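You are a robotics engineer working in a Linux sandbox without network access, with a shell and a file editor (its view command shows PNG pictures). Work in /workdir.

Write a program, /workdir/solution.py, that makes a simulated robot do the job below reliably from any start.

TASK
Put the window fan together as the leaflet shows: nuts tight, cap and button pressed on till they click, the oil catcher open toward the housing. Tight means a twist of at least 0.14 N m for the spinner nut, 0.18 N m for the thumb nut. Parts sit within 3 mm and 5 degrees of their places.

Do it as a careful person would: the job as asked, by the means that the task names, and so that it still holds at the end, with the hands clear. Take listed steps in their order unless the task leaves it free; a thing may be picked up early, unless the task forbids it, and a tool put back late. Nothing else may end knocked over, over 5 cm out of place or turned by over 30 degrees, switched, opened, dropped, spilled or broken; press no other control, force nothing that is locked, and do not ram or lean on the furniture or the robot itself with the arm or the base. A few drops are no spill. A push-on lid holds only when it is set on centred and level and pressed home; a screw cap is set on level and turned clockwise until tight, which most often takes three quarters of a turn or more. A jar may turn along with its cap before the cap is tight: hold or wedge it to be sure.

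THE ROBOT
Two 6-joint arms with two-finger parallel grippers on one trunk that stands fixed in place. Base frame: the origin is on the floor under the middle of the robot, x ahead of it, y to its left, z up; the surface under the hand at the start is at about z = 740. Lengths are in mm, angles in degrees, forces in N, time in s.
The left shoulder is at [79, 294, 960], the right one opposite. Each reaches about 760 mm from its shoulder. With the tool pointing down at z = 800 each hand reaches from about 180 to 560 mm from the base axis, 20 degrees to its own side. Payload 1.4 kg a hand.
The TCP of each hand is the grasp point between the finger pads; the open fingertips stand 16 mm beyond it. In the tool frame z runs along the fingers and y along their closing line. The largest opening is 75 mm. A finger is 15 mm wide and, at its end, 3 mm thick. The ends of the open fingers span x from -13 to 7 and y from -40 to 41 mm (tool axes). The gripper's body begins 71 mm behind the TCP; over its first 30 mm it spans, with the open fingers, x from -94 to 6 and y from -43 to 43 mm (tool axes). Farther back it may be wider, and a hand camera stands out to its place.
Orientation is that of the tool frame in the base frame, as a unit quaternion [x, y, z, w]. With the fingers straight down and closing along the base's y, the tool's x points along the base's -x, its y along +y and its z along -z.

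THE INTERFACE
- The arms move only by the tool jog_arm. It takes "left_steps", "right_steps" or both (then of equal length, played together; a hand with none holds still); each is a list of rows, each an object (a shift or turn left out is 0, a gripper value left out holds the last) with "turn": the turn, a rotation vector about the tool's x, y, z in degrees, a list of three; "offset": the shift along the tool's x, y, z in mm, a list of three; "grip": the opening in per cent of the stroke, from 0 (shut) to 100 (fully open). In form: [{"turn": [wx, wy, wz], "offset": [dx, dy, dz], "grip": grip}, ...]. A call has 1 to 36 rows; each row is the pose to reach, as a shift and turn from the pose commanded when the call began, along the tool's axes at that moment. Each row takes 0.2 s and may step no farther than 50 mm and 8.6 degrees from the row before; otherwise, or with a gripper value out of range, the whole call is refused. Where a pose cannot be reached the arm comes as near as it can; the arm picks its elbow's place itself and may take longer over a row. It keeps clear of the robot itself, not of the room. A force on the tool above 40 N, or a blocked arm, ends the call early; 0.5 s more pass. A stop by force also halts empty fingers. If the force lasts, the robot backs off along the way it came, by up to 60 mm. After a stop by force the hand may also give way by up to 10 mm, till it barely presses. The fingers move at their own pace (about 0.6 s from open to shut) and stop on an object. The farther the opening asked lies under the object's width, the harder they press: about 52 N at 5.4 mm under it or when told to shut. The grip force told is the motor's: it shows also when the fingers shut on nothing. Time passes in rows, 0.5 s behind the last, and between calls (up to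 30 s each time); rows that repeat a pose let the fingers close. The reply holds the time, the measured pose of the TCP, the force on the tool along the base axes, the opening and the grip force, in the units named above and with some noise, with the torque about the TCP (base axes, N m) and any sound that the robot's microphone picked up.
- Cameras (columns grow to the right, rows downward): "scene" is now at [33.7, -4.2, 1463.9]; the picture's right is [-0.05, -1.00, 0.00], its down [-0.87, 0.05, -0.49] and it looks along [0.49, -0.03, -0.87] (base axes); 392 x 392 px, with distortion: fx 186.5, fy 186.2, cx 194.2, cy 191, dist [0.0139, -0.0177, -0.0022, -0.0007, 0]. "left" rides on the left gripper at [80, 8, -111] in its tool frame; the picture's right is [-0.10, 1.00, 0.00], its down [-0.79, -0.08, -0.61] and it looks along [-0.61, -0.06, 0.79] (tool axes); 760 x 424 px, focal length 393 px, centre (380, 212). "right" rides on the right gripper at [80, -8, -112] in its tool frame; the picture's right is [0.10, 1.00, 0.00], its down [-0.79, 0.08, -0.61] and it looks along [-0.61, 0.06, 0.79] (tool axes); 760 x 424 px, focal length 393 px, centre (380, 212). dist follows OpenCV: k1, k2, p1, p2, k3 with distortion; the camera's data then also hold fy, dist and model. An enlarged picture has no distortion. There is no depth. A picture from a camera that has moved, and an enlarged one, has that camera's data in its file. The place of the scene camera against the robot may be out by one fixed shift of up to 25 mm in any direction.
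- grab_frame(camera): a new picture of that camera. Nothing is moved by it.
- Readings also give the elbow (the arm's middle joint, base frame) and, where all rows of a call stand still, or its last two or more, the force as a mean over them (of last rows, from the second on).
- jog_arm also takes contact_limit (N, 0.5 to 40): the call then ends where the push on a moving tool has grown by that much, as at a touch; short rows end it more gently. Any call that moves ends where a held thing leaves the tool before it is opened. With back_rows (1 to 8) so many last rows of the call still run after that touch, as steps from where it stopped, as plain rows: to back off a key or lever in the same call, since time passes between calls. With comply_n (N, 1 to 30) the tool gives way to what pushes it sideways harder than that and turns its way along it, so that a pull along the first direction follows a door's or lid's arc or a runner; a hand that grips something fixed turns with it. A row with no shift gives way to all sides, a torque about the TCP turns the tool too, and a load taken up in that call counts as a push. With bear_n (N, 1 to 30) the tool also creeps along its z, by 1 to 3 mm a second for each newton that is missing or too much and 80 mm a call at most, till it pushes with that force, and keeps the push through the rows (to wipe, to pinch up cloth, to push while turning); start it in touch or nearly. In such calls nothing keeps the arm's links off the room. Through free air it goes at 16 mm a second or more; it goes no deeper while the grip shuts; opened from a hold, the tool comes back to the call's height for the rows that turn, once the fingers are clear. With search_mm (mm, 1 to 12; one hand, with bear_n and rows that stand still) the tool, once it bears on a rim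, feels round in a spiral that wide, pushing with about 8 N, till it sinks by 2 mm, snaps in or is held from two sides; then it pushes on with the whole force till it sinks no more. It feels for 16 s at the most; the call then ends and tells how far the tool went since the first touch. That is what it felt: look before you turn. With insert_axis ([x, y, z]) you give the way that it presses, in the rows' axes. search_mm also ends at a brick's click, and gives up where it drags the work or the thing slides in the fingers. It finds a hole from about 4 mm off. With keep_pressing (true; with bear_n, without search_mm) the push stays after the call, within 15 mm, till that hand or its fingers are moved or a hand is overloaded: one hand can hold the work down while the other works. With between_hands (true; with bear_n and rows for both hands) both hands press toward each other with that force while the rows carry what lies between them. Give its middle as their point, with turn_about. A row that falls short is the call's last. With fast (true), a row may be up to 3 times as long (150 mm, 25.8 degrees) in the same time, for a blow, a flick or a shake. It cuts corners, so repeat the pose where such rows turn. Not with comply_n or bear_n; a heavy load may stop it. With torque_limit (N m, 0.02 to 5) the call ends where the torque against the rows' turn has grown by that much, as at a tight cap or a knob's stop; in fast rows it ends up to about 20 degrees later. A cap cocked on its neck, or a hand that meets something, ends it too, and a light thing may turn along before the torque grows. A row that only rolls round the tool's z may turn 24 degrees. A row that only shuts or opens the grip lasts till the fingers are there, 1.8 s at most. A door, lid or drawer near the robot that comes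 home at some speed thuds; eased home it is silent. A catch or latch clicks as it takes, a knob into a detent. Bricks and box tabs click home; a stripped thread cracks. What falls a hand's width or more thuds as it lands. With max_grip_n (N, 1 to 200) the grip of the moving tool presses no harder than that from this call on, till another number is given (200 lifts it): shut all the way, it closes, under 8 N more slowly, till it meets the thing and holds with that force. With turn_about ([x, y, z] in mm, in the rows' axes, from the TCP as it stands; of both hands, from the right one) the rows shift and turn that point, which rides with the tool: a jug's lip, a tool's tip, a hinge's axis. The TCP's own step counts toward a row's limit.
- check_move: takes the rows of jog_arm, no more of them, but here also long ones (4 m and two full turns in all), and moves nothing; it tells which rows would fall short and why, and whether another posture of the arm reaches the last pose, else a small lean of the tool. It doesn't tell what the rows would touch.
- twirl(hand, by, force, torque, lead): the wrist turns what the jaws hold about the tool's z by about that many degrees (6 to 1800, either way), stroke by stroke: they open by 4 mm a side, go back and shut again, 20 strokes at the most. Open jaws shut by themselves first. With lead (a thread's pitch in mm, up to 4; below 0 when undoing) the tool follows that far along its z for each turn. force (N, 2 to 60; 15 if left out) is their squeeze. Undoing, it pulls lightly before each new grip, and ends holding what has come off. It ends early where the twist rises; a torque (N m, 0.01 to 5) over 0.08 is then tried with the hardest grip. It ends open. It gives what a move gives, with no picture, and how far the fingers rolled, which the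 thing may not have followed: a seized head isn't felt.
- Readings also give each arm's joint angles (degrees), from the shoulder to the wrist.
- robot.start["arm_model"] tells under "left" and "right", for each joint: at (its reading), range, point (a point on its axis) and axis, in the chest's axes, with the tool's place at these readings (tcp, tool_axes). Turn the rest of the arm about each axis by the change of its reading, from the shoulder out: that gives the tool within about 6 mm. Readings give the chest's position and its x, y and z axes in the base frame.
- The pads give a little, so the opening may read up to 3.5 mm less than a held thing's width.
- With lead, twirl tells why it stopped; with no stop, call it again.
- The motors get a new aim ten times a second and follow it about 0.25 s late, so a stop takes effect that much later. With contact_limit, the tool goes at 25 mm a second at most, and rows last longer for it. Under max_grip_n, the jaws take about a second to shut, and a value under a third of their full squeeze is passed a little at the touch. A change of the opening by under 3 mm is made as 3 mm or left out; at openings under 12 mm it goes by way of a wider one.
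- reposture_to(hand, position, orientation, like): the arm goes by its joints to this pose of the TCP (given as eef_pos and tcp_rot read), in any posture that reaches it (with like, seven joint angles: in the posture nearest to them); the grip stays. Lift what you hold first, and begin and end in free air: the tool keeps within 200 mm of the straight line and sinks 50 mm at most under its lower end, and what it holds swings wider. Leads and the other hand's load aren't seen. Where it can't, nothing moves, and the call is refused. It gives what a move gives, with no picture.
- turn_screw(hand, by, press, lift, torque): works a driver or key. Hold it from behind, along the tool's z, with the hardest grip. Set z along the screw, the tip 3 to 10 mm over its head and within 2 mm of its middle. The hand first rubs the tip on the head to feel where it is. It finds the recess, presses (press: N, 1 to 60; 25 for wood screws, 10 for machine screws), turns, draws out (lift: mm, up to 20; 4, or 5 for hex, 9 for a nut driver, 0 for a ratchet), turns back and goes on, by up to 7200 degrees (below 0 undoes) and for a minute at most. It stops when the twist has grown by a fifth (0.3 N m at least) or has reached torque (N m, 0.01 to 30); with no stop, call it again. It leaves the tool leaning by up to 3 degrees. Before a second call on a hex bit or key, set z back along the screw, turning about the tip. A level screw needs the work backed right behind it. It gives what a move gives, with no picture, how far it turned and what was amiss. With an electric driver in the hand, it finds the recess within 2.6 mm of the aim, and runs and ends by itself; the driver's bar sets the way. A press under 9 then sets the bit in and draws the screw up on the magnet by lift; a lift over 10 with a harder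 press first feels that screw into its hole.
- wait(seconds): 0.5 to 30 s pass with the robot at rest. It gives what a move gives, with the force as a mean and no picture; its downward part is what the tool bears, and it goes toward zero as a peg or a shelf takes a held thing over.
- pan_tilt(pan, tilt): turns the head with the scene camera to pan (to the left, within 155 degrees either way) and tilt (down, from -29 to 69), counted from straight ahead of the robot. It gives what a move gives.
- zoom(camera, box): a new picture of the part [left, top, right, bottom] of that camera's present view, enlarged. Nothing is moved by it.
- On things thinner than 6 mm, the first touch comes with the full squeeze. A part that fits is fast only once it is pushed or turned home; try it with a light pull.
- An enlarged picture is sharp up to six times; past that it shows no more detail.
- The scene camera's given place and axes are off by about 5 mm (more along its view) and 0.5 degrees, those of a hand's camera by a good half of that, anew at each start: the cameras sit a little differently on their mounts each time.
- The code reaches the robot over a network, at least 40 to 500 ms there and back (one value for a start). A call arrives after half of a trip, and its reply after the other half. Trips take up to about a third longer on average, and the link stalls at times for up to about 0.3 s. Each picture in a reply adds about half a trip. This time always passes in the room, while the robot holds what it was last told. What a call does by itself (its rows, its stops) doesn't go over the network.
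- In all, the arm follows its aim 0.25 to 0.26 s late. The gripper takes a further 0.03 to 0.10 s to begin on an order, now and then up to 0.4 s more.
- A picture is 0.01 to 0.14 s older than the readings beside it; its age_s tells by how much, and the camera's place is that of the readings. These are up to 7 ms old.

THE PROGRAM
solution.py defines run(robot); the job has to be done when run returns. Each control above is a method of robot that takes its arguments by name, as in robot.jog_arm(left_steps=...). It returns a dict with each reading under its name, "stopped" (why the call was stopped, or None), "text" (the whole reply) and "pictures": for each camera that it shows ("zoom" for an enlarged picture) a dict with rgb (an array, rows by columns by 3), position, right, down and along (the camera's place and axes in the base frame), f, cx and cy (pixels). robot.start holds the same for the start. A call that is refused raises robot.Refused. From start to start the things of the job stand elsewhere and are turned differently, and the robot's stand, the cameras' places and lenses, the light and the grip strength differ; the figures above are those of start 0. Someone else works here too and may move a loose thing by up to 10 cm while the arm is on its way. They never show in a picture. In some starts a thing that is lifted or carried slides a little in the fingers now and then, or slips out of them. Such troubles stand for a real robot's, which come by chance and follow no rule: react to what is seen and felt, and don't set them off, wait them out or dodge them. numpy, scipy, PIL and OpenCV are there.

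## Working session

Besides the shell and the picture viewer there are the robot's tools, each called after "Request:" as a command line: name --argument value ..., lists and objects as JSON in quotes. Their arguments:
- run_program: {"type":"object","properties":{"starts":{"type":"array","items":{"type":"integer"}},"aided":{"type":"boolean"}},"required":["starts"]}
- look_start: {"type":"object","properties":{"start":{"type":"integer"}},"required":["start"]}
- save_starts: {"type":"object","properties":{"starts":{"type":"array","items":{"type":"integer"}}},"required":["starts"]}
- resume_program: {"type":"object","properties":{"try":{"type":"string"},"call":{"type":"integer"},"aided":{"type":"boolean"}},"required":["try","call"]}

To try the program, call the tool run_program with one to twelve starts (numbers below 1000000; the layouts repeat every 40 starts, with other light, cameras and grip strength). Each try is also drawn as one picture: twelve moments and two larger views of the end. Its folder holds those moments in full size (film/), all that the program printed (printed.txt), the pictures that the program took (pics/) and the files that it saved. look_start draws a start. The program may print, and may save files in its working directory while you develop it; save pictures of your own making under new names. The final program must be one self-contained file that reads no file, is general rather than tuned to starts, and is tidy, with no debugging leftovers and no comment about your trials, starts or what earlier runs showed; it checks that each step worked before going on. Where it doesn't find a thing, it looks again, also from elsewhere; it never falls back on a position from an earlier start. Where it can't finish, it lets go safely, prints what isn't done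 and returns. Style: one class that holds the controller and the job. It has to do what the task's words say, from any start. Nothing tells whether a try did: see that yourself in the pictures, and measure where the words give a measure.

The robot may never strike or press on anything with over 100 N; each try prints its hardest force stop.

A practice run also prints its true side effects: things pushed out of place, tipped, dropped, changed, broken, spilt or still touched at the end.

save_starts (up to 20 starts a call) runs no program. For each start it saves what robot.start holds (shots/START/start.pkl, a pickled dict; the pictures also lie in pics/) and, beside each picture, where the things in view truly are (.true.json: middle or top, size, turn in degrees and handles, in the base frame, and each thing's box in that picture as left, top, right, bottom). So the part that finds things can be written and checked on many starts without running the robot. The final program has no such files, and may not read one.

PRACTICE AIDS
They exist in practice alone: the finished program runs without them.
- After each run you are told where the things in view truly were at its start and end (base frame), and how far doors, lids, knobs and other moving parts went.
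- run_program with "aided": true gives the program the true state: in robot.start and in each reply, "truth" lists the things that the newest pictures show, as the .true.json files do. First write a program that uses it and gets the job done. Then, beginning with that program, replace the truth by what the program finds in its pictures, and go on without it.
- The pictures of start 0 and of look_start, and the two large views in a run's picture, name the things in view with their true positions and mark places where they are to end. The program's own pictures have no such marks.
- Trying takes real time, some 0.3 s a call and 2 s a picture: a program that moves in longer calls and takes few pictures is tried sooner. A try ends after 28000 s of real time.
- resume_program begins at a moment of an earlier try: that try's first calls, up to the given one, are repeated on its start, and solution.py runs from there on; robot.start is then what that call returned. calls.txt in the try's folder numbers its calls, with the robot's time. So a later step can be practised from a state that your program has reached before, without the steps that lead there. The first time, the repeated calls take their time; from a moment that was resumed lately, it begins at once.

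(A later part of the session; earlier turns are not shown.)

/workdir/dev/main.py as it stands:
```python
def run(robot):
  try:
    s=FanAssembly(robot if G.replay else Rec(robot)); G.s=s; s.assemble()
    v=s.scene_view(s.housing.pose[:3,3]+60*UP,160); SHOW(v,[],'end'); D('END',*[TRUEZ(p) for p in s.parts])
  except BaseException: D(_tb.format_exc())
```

```bash
cd /workdir && ls && wc -l src/*.py && cat tools/build.sh
```

```text
__pycache__
dev
old
pics
runs
shots
solution.py
src
start0
tmp
tools
   181 src/a_geo.py
   159 src/b_shape.py
   213 src/c_things.py
   294 src/d_vision.py
   250 src/e_arm.py
   519 src/f_look.py
   123 src/g_plan.py
   469 src/h_work.py
   107 src/i_job.py
  2315 total
#!/bin/bash
# build.sh final | build.sh dev/xx.py
cd /workdir
if [ "$1" = final ]; then cat src/*.py | grep -v '#D$' > solution.py; else cat src/*.py dev/dbg.py ${1:-dev/main.py} > solution.py; fi
python -m py_compile solution.py && wc -l solution.py
```

```bash
cd /workdir && cat src/h_work.py
```

```text
    # ------------------------------------------------------------ bringing things within reach

    def shove(self, arm, way, length, force):
        """Moves the tool against a drag, which it takes to be `force` at first; gives how far it got."""
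        start, done, load = self.tool_at(arm, arm.planned), 0.0, push(force * way)
        with contextlib.suppress(RuntimeError):
            for _ in range(int(length / 10) + 6):
                self.move(arm, pose(way * min(done + 20, length)) @ start, load, 5)
                done = way @ (carry(arm.tool, PAD_POINT) - carry(start, PAD_POINT))
                D("  shove", done, load[:3], arm.links - arm.planned, G.r[arm.hand + "_contact_force"], level=2)  #D
                if done > length - 3:
                    break
                lags = self.strains(arm, arm.links)[:, :2] / FRICTION_LAG[:, None]
                load[:2] += 0.8 * np.linalg.lstsq(lags, (arm.planned - arm.links) / FRICTION_LAG, rcond=None)[0]
                load[:2] *= 20 / max(20, np.linalg.norm(load[:2]))
        self.move(arm, pose(way * done) @ start)
        return done

    def easiest(self, tools, move, opening):
        """Of some tool poses that are to be shifted by `move`: the cost, the arm and the pose of the easiest."""
        ends = pose(move + 30 * unit(move)) @ tools
        costs = np.array([self.awkwardness(arm, tools, opening, self.obstacles(), 40)
                          + 0.3 * self.awkwardness(arm, ends, opening, self.fixtures, 40) for arm in self.arms])
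        arm, tool = np.unravel_index(costs.argmin(), costs.shape)
        return costs.min(), self.arms[arm], tools[tool]

    def drag_housing(self, move):
        """Drags the housing by `move` or a part of it, by what stands in its middle or by the near wall of its bore."""
        middle, way, fan = self.housing.pose[:3, 3], unit(move), [thing.name for thing in self.fan(None)]
        height, opening = (121, 54) if "fan guard" in fan else (87, 22) if "fan wheel" in fan else (66, 22)
        leans = np.array([tool_down(*angles) for angles in grid(range(-30, 31, 10), range(0, 55, 5))])
        hooks = np.concatenate([pose(middle + way * out + 40 * UP) @ leans for out in (35, 45, 55)])
        hooks = hooks[clearance(hooks, gripper_balls(SHUT), [self.housing]) > 3]
        pinches, bare = pose(middle + height * UP) @ leans, len(fan) == 1
        for length, holds in itertools.product(np.linalg.norm(move) * np.array([1, 0.7, 0.4]),
                                               [hooks] * bool(bare and way[0] < -0.8 and len(hooks)) + [pinches]):
            cost, arm, hold = self.easiest(holds, way * length, opening)
            if np.isfinite(cost):
                break
        require(np.isfinite(cost), "the housing is out of reach")
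        slack = free_run(hold, way, self.housing) * bare
        D("hook", arm.hand, cost, self.reach(arm, hold)[0].round(), slack, length)  #D
        self.go_alone(arm, shift(z=40) @ hold, opening)
        require(not bare or self.sees_housing(arm), "the housing isn't where it was")
        self.move(arm, hold)
        self.grip(arm, SHUT)
        self.move(arm, pose(way * slack) @ hold, pace=4)
        moved = pose(way * self.shove(arm, way, length, 8.0))
        self.set_housing(moved @ self.housing.pose)
        self.move(arm, moved @ hold)
        self.grip(arm, opening)
        self.move(arm, shift(z=50) @ moved @ hold)
        self.park()
        self.watch_housing(40)

    def draw_housing(self):
        """Draws the housing to where all its seats are in reach."""
        for _ in range(5):
            middle = self.housing.pose[:3, 3]
            move = np.array([410 + 60 * self.housing.pose[0, 1], self.fixtures[1].pose[1, 3], middle[2]]) - middle
            if np.abs(move / (14, 30, 1)).max() < 1:
                return
            self.drag_housing(move)
            self.survey()

    def push_board(self, board, badness):
        """Pushes a board by its edge with the shut fingers, in the way that leaves it in the least bad pose."""
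        rim = np.array([(*point[:2], 8, 0) for point, _, length, _ in board_pushes() if length == 20])
        tips = np.array([tool_down(yaw, tilt) @ pose(-PAD_POINT)
                         for yaw, tilt in grid(range(-120, 121, 15), range(0, 50, 10))])
        for point, way, length, move in sorted(board_pushes(), key=lambda p: badness(board.pose @ p[3]) + 0.05 * p[2]):
            out = board.pose[:3, np.abs(point[:2] / BOARD_HALF).argmax()]
            point, way = carry(board.pose, point), board.pose[:3, :3] @ way
            if clearance((board.pose @ move)[None], rim, [self.housing, *self.fixtures]) > 4:
                tools = pose(point - 22 * way + 9.5 * UP) @ tips[np.abs(tips[:, :3, 1] @ out) > 0.85]
                cost, arm, tool = self.easiest(tools, way * length, SHUT)
                if cost < 8:
                    break
        else:
            raise RuntimeError("the board can't be pushed")
        D("push", arm.hand, point, way, length, cost, self.reach(arm, tool)[0].round(), to_six(move)[[0, 1, 5]])  #D
        self.go_alone(arm, shift(z=30) @ tool, SHUT)
        self.settle(arm, tool, 4, 1.5)
        self.move(arm, pose(way * free_run(tool, way, board)) @ tool, pace=4)
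        done = self.shove(arm, way, length, 2.0)
        board.pose = between(board.pose, board.pose @ move, done / length)
        self.move(arm, pose(way * done + 3 * UP) @ tool)
        self.move(arm, shift(z=40) @ arm.tool)
        self.park()
        board.pose = self.seek_flat(board, 175, 45)[1].pose
        D("board", to_six(inverse(board.home) @ board.pose)[[0, 1, 5]])  #D

    @staticmethod
    def astray(board, T):
        """How far a board is out of place, as a share of what is allowed."""
        move = to_six(inverse(board.home) @ T)
        return max(np.linalg.norm(move[:2]) / 50, abs(move[5]) / 30)

    def bring_in_reach(self, part):
        """Pushes a board nearer if a part lies too far out on it; tells whether it did."""
        base = min(map(arm_base, SIDE), key=lambda base: np.linalg.norm(base - part.pose[:3, 3]))
        distance = np.linalg.norm((part.pose[:3, 3] - base)[:2])
        for board in self.boards:
            place = carry(inverse(board.pose), part.pose[:3, 3])
            on_it = (np.abs(place[:2]) < BOARD_HALF + 10).all()
            if on_it and distance > 620 and self.station(part, part.pose).cost.min() > 5.5:
                inward = unit((base - part.pose[:3, 3]) * (1, 1, 0))
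                steps = (step for step in range(10, 70, 10)
                         if self.station(part, pose(step * inward) @ part.pose).cost.min() < 4.6)
                wanted = distance - next(steps, 60)
                self.push_board(board, lambda T: max(np.linalg.norm((carry(T, place) - base)[:2]), wanted)
                                + 8 * self.astray(board, T) ** 4)
                self.survey()
                return True
        return False

    def hemmed_in(self, part):
        return not part.band and not np.isfinite(self.station(part, part.pose).cost.min())

    def set_free(self, part):
        """Gets a small part out of a corner, or takes away what lies against it; tells whether it did."""
        if not self.hemmed_in(part):
            return False
        self.examine(part)
        freed = self.hemmed_in(part) and (self.move_by_faces(part) or self.move_neighbour(part) or self.move_fan(part))
        if freed:
            self.survey()
        return freed

    def move_neighbour(self, part):
        """Takes a loose part that lies against this one to a free spot; tells whether there was one."""
        loose = self.obstacles(part, *self.fan(part), *self.boards, *self.fixtures)
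        gaps = [np.linalg.norm((other.pose - part.pose)[:2, 3]) - other.radius - part.radius for other in loose]
        if min(gaps, default=np.inf) > 25:
            return False
        plan = self.pick(loose[np.argmin(gaps)])
        self.put_down(plan.arm, plan.end)
        return True

    def move_fan(self, part):
        """Drags the fan away from a part that lies on the table beside it; tells whether that helps."""
        before, middle, best = self.housing.pose, carry(part.pose, part.middle), (np.inf, None)
        if middle[2] > BOARD_TOP + part.radius or np.linalg.norm(carry(inverse(before), middle)[:2]) < BORE:
            return False
        balls = np.pad(self.housing.shape.edges[:, :3], ((0, 0), (0, 1)))
        for move in grid((-70, -35, 0, 30), (-40, -20, 0, 20, 40), (0,)):
            if clearance((pose(move) @ before)[None], balls, self.obstacles(part, *self.fan(part))) > 2:
                self.set_housing(pose(move) @ before)
                cost = self.station(part, part.pose).cost.min() + np.linalg.norm(move) / 20
                best = (cost, move) if cost < best[0] else best
        self.set_housing(before)
        D("move_fan", *best)  #D
        if np.isfinite(best[0]):
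            self.drag_housing(best[1])
        return np.isfinite(best[0])

    def move_by_faces(self, part):
        """Takes a part that stands on its rim by its faces to a free spot; tells whether a hand could."""
        middle, axis, opening = carry(part.pose, part.middle), part.pose[:3, 2], 2 * part.middle[2] + 14
        leans = np.array([tool_down(heading(axis) + yaw, tilt) for yaw, tilt in grid((-90, 90), range(-30, 55, 5))])
        spot = next(self.free_spots(part), None)
        if spot is None or abs(axis[2]) > 0.4:
            return False
        move = spot + part.radius * UP - middle
        cost, arm, tool = self.easiest(pose(middle + 3 * UP) @ leans @ pose(-PAD_POINT), move, opening)
        if np.isfinite(cost):
            D("faces", arm.hand, cost, spot)  #D
            self.go_alone(arm, shift(z=HOVER) @ tool, opening)
            self.trim(arm)
            self.inspect(arm, part)
            end, tool = pose(move) @ tool, pose(carry(part.pose, part.middle) - middle) @ tool
            self.settle(arm, shift(z=20) @ tool, 2.5, 6)
            self.settle(arm, tool, 2.2, 1.8)
            self.grip(arm, 0)
            require(abs(arm.opening - 2 * part.middle[2]) < 5, "the fingers missed it")
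            arm.held, arm.taken_at, arm.grasp = part, tool, inverse(arm.tool) @ part.pose
            self.move(arm, shift(z=25) @ tool, pace=5)
            self.put_down(arm, end)
        return np.isfinite(cost)

    def make_room(self):
        """Takes a small part that lies close by the housing to a free spot; tells whether none did."""
        for part in self.parts[1:]:
            if part.pose is not None and not part.band:
                above = shift(*carry(part.pose, part.middle)[:2], TABLE + 45)
                if clearance(above[None], np.zeros((1, 4)), [self.housing], 45) < min(part.radius + 25, 44):
                    plan = self.pick(part)
                    self.put_down(plan.arm, plan.end)
                    return False
        return True

    def put_boards_back(self):
        """Pushes a board back that is too far from its place; tells whether none was."""
        for board in self.boards:
            if self.astray(board, board.pose) > 0.88:
                self.push_board(board, lambda T: max(self.astray(board, T), 0.5))
                return False
        return True

    # ------------------------------------------------------------ handling

    def approach(self, part):
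        """Brings a hand over a part and looks, till what it sees suits its plan; gives that plan."""
        for play in (8, 10, 14, 18):
            if not part.sure and (part.turns == SQUARE or part.lost or self.station(part, part.pose).cost.min() > 7):
                self.examine(part)
            plan = self.plan(part)
            arm, tool = plan.arm, part.pose @ plan.grasp
            self.go_alone(arm, pose(HOVER * way_off(tool)) @ tool, part.width + 14)
            self.trim(arm)
            if not part.sure or self.hidden_share(arm, part, arm.tool[None]) < 0.6:
                self.inspect(arm, part)
            change = to_six(inverse(tool) @ part.pose @ plan.grasp)
            room = clearance((part.pose @ plan.grasp)[None], gripper_balls(part.width + 12), self.obstacles(part))
            if np.linalg.norm(change[:3]) < 15 and np.linalg.norm(change[3:]) < play and room > -1.5 and part.sure:
                return plan
        raise RuntimeError("it isn't clear how it lies")

    def pick(self, part):
        """Takes a part up; gives the plan for carrying it."""
        plan = self.approach(part)
        arm, tool = plan.arm, part.pose @ plan.grasp
        self.settle(arm, pose(16 * way_off(tool)) @ tool, 2.5, 6)
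        self.settle(arm, tool, 2.2, 1.8)
        self.grip(arm, 0)
        D(" gripped", arm.opening, to_six(inverse(tool) @ arm.tool).round(1))  #D
        arm.held, arm.taken_at, arm.grasp = part, tool, inverse(arm.tool) @ part.pose
        arm.grasp[1, 3] -= carry(arm.grasp @ plan.grasp, PAD_POINT)[1]
        require(self.holds(arm), "the fingers missed it")
        part.lost = False
        for force in (0, 2, 4):
            self.move(arm, shift(z=25) @ tool, push(force * UP), 5)
            if self.height(arm, tool) < 10:
                D("  LIFT", force, self.height(arm, tool))  #D
                self.jiggle(arm, 1.5)
            if self.height(arm, tool) >= 10:
                require(self.holds(arm), "it slipped out of the fingers")
                self.measure_grasp(arm)
                return plan
        raise RuntimeError("it doesn't come up")

    @staticmethod
    def holds(arm):
        return max(arm.held.width - 5, 0.6) < arm.opening < arm.held.width + 3

    def let_go(self, arm, rise=35):
        """Opens the fingers a little and draws them off upward."""
        part, tool = arm.held, arm.tool
        self.relax(arm)
        arm.held = None
        self.grip(arm, part.width + 9)
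        self.move(arm, pose(rise * way_off(tool)) @ tool, pace=6)

    def put_down(self, arm, tool):
        self.travel(arm, shift(z=20) @ tool)
        self.move(arm, shift(z=-3) @ tool, pace=4)
        self.let_go(arm)

    @staticmethod
    def height(arm, goal):
        return (carry(arm.tool, PAD_POINT) - carry(goal, PAD_POINT))[2]

    @staticmethod
    def aside(arm, goal):
        """How far the held part is beside where the tool's goal would have it."""
        return np.linalg.norm((arm.held.pose - goal @ arm.grasp)[:2, 3])

    def jiggle(self, arm, force):
        """Tugs what the tool holds to and fro, one way after another."""
        aim, strains = arm.planned + arm.bias + arm.strain, self.strains(arm, arm.links)
        twist = 0.07 * force * (arm.held.turns != ROUND)
        tugs = [push(force * turn(z=a)[:3, 0], twist * way)
                for a, way in zip((0, 180, 300, 120, 240, 60), (1, -1, -1, 1, 1, -1))]
        self.drive(arm, [aim + strains @ tug for tug in (*tugs, NO_LOAD) for _ in range(2)])

    def lower(self, arm, goal, floor):
        """Lowers a held part to `floor` mm over its seat, jiggling where it catches; tells whether it got there."""
        mouth, clicks, jiggles = arm.held.engage, self.clicks, 0
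        aim = height = self.height(arm, goal)
        while height > floor and self.clicks == clicks:
            aim = max(aim - (5 if height > mouth - 3 else 12), min(floor - 3, aim - 2))
            self.move(arm, shift(z=aim) @ goal, pace=3)
            before, height = height, self.height(arm, goal)
            D("  lower", aim, height, to_six(inverse(goal @ arm.grasp) @ arm.held.pose).round(1), TRUEZ(arm.held))  #D
            while height > max(floor, aim + (5 if height < mouth + 1.5 else 9), before - 1):
                near_enough = height < max(floor + 3.5, mouth / 4 if jiggles > 3 else 0)
                if jiggles and near_enough and not arm.held.fastening:
                    return True
                patience = 6 if height < mouth - 2.5 else 3 if self.aside(arm, goal) < 2 else 1
                if jiggles >= patience or not self.holds(arm):
                    return False
                aim = height - 5.5
                self.move(arm, shift(z=aim) @ goal)
                self.jiggle(arm, JIGGLES[jiggles])
                before, height, jiggles = height, self.height(arm, goal), jiggles + 1
                D("  jiggle", height, to_six(inverse(goal @ arm.grasp) @ arm.held.pose).round(1), TRUEZ(arm.held))  #D
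        return not arm.held.fastening or self.fasten_lightly(arm, goal)

    def fasten_lightly(self, arm, goal):
        """Presses a held cap on its pin or sets a held nut on its thread; tells whether it is on, not beside."""
        if self.aside(arm, goal) < 3.7 and arm.held.fastening == "click":
            self.press(arm, (8, 16))
        elif self.aside(arm, goal) < 3.7:
            self.move(arm, goal, pace=3)
            self.jiggle(arm, 1.2)
        D("  on", self.height(arm, goal), self.aside(arm, goal), TRUEZ(arm.held))  #D
        return self.clicks or self.aside(arm, goal) < 3.7

    def aim_at_seat(self, arm, goal):
        """Looks at the held part and the fan; gives the tool's pose for the part at home."""
        part = arm.held
        require(self.holds(arm), "it slipped out of the fingers")
        held, seat = self.sight_fan(arm, part, self.held_guesses(arm))
        self.fan_lost = seat is None
        require(not self.fan_lost, "the fan isn't where it was")
        if held.match > 0.55:
            part.pose, arm.grasp = held.pose, inverse(arm.tool) @ held.pose
        else:
            require(self.measure_grasp(arm), "it has shifted in the fingers")
        if part.turns == EARED and not held.hides_fan: self.seat_from_above(part)  #D
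        if part.band and held.hides_fan:
            seat = self.seat_from_above(part)
        return like(part, seat, goal @ arm.grasp) @ inverse(arm.grasp)

    def set_on(self, arm, tool):
        """Sets the held part on its seat or, if it is to be fastened, as far on as it goes freely."""
        part = arm.held
        mouth = {EARED: np.c_[STUDS, (37, 37)], SQUARE: part.body, ROUND: np.zeros((1, 3))}[part.turns]
        goal = like(part, self.housing.pose @ part.seat, tool @ arm.grasp) @ inverse(arm.grasp)
        off_the_wall = -12 * (part.turns == SQUARE) * (goal @ arm.grasp)[:3, 2]
        self.travel(arm, pose(off_the_wall + (part.engage + 20) * UP) @ goal)
        self.trim(arm)
        goal = self.aim_at_seat(arm, goal)
        for offset in carry(turn(z=heading(goal[:3, 1])), AIMS):
            self.settle(arm, shift(z=part.engage + 9) @ goal, 2.5, 5, carry(arm.grasp, mouth))
            goal = pose(offset) @ self.aim_at_seat(arm, goal)
            self.settle(arm, shift(z=part.engage + 3) @ goal, 1.0, 2.5, carry(arm.grasp, mouth))
            room = clearance(shifts(on_axis(*range(8))) @ goal, gripper_balls(part.width), self.obstacles(part))
            if self.lower(arm, goal, part.engage - 3 if part.fastening else 1.2 + np.argmax(room > 0)):
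                self.let_go(arm, 25)
                return
        raise RuntimeError("it doesn't go on")

    def sight_seated(self, arm, part):
        """Looks at a part on the fan; gives how high it sits over its seat (infinite if off it), and that seat."""
        home = like(part, self.housing.pose @ part.seat, part.pose)
        found, seat = self.sight_fan(arm, part, [guess(part.shape, T, (2, 2, 4, 2, 2, 2), pose(carry(T, part.middle)))
                                                 for T in (part.pose, *(shifts(on_axis(0, 3, 6)) @ home))])
        if seat is None or found.match < 0.5:
            return np.inf, None
        off = carry(found.pose, part.middle) - carry(seat, part.middle)
        if part.turns == ROUND and not part.band:
            sight = unit(found.pose[:3, 3] - (arm.tool @ true_mount(arm.hand, arm.errors))[:3, 3])
            off -= sight * (off[:2] @ sight[:2]) / (sight[:2] @ sight[:2] + 0.2)
        turned = np.linalg.norm(to_six(inverse(like(part, seat, found.pose)) @ found.pose)[3:])
        D(" gap", off.round(1), turned, TRUEZ(part))  #D
        if np.linalg.norm(off[:2]) > 4 or turned > (5 if part.turns == EARED else 9):
            return np.inf, seat
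        part.pose = shift(z=off[2]) @ home
        return off[2], seat

    def fell_on_seat(self, part):
        """Whether a part that was lost lies on its seat just as a hand would have set it there."""
        if np.linalg.norm(carry(part.pose, part.middle) - carry(self.housing.pose @ part.seat, part.middle)) > 15:
            return False
        arm = self.look_at(part, (170, 220, 280))
        return bool(arm) and self.sight_seated(arm, part)[0] < (part.engage - 2 if part.fastening else SEATED)

    def check_seat(self, arm, part, allowed):
        """Sees that a part sits within `allowed` mm over its seat, if need be from elsewhere; gives gap and seat."""
        looks = [shift(z=10) @ about(part.pose[:3, 3], turn(z=swerve)) @ arm.tool for swerve in (35, -35)]
        sights = [self.sight_seated(arm, part)]
        for look, cost in zip(looks, self.awkwardness(arm, np.array(looks), arm.opening, self.obstacles(), 0)):
            if sights[-1][0] >= allowed and np.isfinite(cost):
                self.travel(arm, look)
                sights.append(self.sight_seated(arm, part))
        if all(seat is None for _, seat in sights):
            self.park()
            self.trace_housing()
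            part.pose = like(part, self.housing.pose @ part.seat, part.pose)
            sights.append(self.sight_seated(self.look_at(part, (170, 220, 280)) or arm, part))
            if sights[-1][1] is None:
                part.placed, self.fan_lost = False, True
                self.forget(part)
        require(sights[-1][0] < allowed, "it doesn't sit on its seat")
        return sights[-1]

    # ------------------------------------------------------------ fastening

    def press(self, arm, forces):
        """Bears down where the tool stands, ever harder, till something clicks."""
        tool = arm.tool
        for force in forces:
            if not self.clicks:
                links = self.links_for(arm, shift(z=self.height(arm, tool) - 2) @ tool)
                self.follow(arm, [links] * 4, push(-force * UP))
                D("  press", force, to_six(inverse(tool) @ arm.tool).round(1), G.r[arm.hand + "_contact_force"])  #D

    def press_home(self, part):
        """Presses on a part with the shut fingers till it clicks."""
        top = carry(part.pose, 2 * part.middle)
        tools = np.array([pose(top + 8 * UP) @ tool_down(yaw, tilt) @ shift(-1, 0, -16)
                          for yaw, tilt in grid(range(-180, 180, 20), range(0, 35, 5))])
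        cost, arm, tool = self.easiest(tools, -UP, SHUT)
        require(np.isfinite(cost), "no hand can press it")
        self.go_alone(arm, shift(z=15) @ tool, SHUT)
        self.settle(arm, tool, 1.5, 4)
        self.move(arm, shift(z=-12) @ tool, pace=3)
        self.press(arm, (12, 18, 23, 27, 31))
        self.move(arm, shift(z=-8) @ tool)
        self.move(arm, shift(z=15) @ tool)
        self.grip(arm, part.width + 14)
        require(self.clicks, "it doesn't click")
        return arm

    def twist(self, arm, axis):
        """The clockwise torque on a nut: the lesser of what the wrist tells and of what the joints' trailing shows."""
        rates = self.links_for(arm, about(axis, turn(z=-1)) @ arm.tool) - self.links_for(arm, arm.tool)
        return min((arm.planned - arm.links) / SERVO_GIVE @ rates, arm.twist)

    def screw_home(self, part):
        """Spins a nut down with a light grip, stroke by stroke, and tightens it with a firm one."""
        arm, stroke = self.stroke_for(part)
        axis, middle, turned = (self.housing.pose @ part.seat)[:3, 3], len(stroke) // 2 - 1, 0
        D("stroke", arm.hand, len(stroke), angle(stroke[0][:3, 2], -UP))  #D
        above = shift(z=28) @ stroke[middle]
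        self.go_alone(arm, above, part.width + 12)
        gap, seat = self.check_seat(arm, part, part.engage)
        require(np.linalg.norm((self.housing.pose @ part.seat)[:3, 3] - axis) < 3, "the fan isn't where it was")
        if not np.allclose(arm.planned, self.links_for(arm, above)):
            self.go_alone(arm, above, part.width + 12)
        stroke, axis, gap, at = pose(seat[:3, 3] - axis) @ stroke, seat[:3, 3], np.clip(gap, 0, 7), middle
        for _ in range(1 + 400 // len(stroke)):
            rise = shift(z=max(gap - turned / 320, 0))
            self.regrip(arm, part, rise @ stroke[at::-1], 15)
            at, snug, arm.bias, arm.strain = 0, False, np.zeros(6), self.strains(arm, arm.links) @ BEARING
            for batch in np.array_split(range(1, len(stroke)), 1 + len(stroke) // 13):
                path = [self.links_for(arm, rise @ stroke[k]) for k in batch]
                free = self.follow(arm, path, BEARING, fast=True, torque_limit=0.2)
                at = np.argmin([angle(T[:3, 0], arm.tool[:3, 0]) for T in stroke])
                D("  spin", turned + 10 * at, free, self.twist(arm, axis), G.r[arm.hand + "_wrist_torque"][2], self.height(arm, stroke[at]), TRUEZ(part), level=2)  #D
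                snug = not free or self.twist(arm, axis) > 0.17
                if snug:
                    break
            turned += 10 * at
            if snug:
                self.regrip(arm, part, rise @ stroke[np.linspace(at, middle, abs(at - middle) + 1, dtype=int)], 200)
                start, at = arm.tool, middle + 2
                for degrees in range(2, 22, 2):
                    self.move(arm, about(axis, turn(z=-degrees)) @ start)
                    D("  tighten", degrees, self.twist(arm, axis), G.r[arm.hand + "_wrist_torque"][2], TRUEZ(part))  #D
                    if degrees > 4 and self.twist(arm, axis) > part.fastening + TIGHTER:
                        arm.held, arm.grasp = part, inverse(arm.tool) @ self.housing.pose @ part.seat
                        self.let_go(arm, 25)
                        return arm
        raise RuntimeError("it doesn't get tight")

    def regrip(self, arm, part, tools, squeeze):
        """Lets go of a nut, goes round it by some poses and takes it again."""
        arm.strain = np.zeros(6)
        self.grip(arm, part.width + 10)
        if abs(self.height(arm, tools[0])) > 3:
            self.move(arm, tools[0])
        self.follow(arm, [self.links_for(arm, T) for T in tools], fast=True)
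        self.trim(arm)
        self.settle(arm, tools[-1], 3.5, 3)
        self.grip(arm, 0, squeeze)
        require(abs(arm.opening - part.width) < 4, "the fingers missed it")
```

```bash
cd /workdir && cat src/i_job.py && cat dev/drop.py
```

```text
    # ------------------------------------------------------------ the job

    def get_ready(self):
        """Finds everything, calibrates the arms and draws the housing within reach."""
        if not self.boards:
            pan, tilt = next(self.head_turns)
            self.call("pan_tilt", pan=pan, tilt=tilt)
            picture = self.call("grab_frame", camera="scene")["pictures"]["scene"]
            self.scene = guess(None, given_pose(picture), (0.01, 0.01, 15, 0.6, 0.6, 0.01))
            self.park()
            for arm in self.arms:
                self.calibrate_mount(arm)
        self.survey()
        for arm in self.arms:
            self.calibrate_arm(arm, 5)
        self.draw_housing()
        for arm in self.arms[::-1]:
            self.calibrate_arm(arm, 8)
        return True

    def advance(self, part):
        """Takes a part one step nearer to being fitted; tells whether it is."""
        if self.fan_lost:
            self.survey()
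            self.fan_lost = False
            if not self.parts[0].placed:
                self.draw_housing()
        if not part.placed and part.pose is None:
            self.search(part)
            part.placed = self.fell_on_seat(part)
        if not part.placed:
            if self.bring_in_reach(part) or self.set_free(part):
                return False
            plan = self.pick(part)
            arm, self.clicks = plan.arm, 0
            if not plan.seated:
                self.put_down(arm, plan.end)
                return False
            self.watch_housing()
            self.set_on(arm, plan.end)
            self.check_seat(arm, part, part.engage if part.fastening else SEATED)
            part.placed = True
        if part.fastening and not (part.fastening == "click" and self.clicks):
            self.check_seat(self.press_home(part) if part.fastening == "click" else self.screw_home(part), part, SEATED)
        part.pose = self.housing.pose @ part.seat
        return True

    def back_off(self):
        """Notes where the trouble came, puts back what a hand still holds and frees both hands."""
        for arm in self.arms:
            arm.mishaps.append(arm.tool)
            part = arm.held
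            with contextlib.suppress(RuntimeError):
                if part and self.holds(arm):
                    carried = arm.tool[2, 3] > arm.taken_at[2, 3] + 5
                    self.move(arm, shift(z=20 + part.engage * carried) @ arm.tool, pace=5)
                    self.put_down(arm, arm.taken_at)
            if arm.held:
                arm.held = None
                self.forget(part)
            with contextlib.suppress(RuntimeError):
                if arm.tool[2, 3] < TABLE + 170:
                    self.relax(arm)
                    self.grip(arm, arm.opening + 9)
                    self.move(arm, shift(z=50) @ arm.tool)

    def persist(self, step, *arguments):
        """Repeats a step till it tells that it is done, backing off after each trouble."""
        troubles = ["it takes too many moves"]
        for arm in self.arms:
            arm.mishaps.clear()
        for _ in range(2 * ATTEMPTS):
            try:
                if step(*arguments):
                    return
            except Exception as trouble:
                troubles.append(str(trouble))
                D("TROUBLE", trouble if type(trouble) is RuntimeError else _tb.format_exc())  #D
                self.back_off()
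                if len(troubles) > ATTEMPTS:
                    break
        raise RuntimeError(troubles[-1])

    def assemble(self):
        try:
            self.persist(self.get_ready)
            with contextlib.suppress(RuntimeError):
                self.persist(self.make_room)
            for part in self.parts:
                self.persist(self.advance, part)
                part.done = True
                D("DONE", part.name, TRUEZ(part), "t", G.t)  #D
            print("The fan is put together.")
        except RuntimeError as trouble:
            left = ", ".join(part.name for part in self.parts if not part.done)
            print(f"Not done: {left}. With the first of these, {trouble}.")
        try:
            self.persist(self.put_boards_back)
        except RuntimeError as trouble:
            print(f"Not done: pushing a board back to its place; {trouble}.")
        for arm in self.arms * 2:
            with contextlib.suppress(RuntimeError):
                self.park(arm)


def run(robot):
    FanAssembly(robot).assemble()


def run(robot):
    s=G.s=FanAssembly(Rec(robot)); G.cap=1400
    rng=np.random.default_rng(int(abs(robot.start['left_eef_pos'][0]*1000+robot.start['right_eef_pos'][1]*10)))
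    todo={id(p):min(rng.uniform(0.15,1.2),1) for p in s.parts if rng.random()<0.85}
    travel,set_on,armed=s.travel,s.set_on,[]
    def bad_set_on(arm,tool):
        armed[:]=[todo.pop(id(arm.held))] if id(arm.held) in todo else []
        return set_on(arm,tool)
    def bad_travel(arm,goal,opening=None):
        if not(armed and arm.held): return travel(arm,goal,opening)
        f=armed.pop(); arm.bias,path=np.zeros(6),s.route(arm,goal); k=int(np.clip(f*len(path)-1,1,len(path)-1))
        s.follow(arm,path[:k]); s.follow(arm,path[k:k+3],opening=arm.held.width+10); s.grip(arm,0)
        D('DROP',arm.held.name,f,carry(inverse(s.housing.pose),arm.held.pose[:3,3]).round())
        raise RuntimeError('dropped')
    s.travel,s.set_on=bad_travel,bad_set_on
    s.screw_home=lambda part:None
    check=s.check_seat; s.check_seat=lambda arm,part,allowed:arm and check(arm,part,allowed)
    s.persist(s.get_ready)
    with contextlib.suppress(RuntimeError): s.persist(s.make_room)
    skip=()
    for k,part in enumerate(s.parts):
        if k not in skip:
            try: s.persist(s.advance,part); D('DONE',part.name,TRUEZ(part))
            except RuntimeError as e:
                D('FAILED',part.name,e,TRUEZ(part)); skip={0:range(9),1:range(9),2:range(9),3:(4,),5:(6,7,8)}.get(k,())
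        part.done=True
    s.park(); s.call('grab_frame',camera='scene'); D('END')
```

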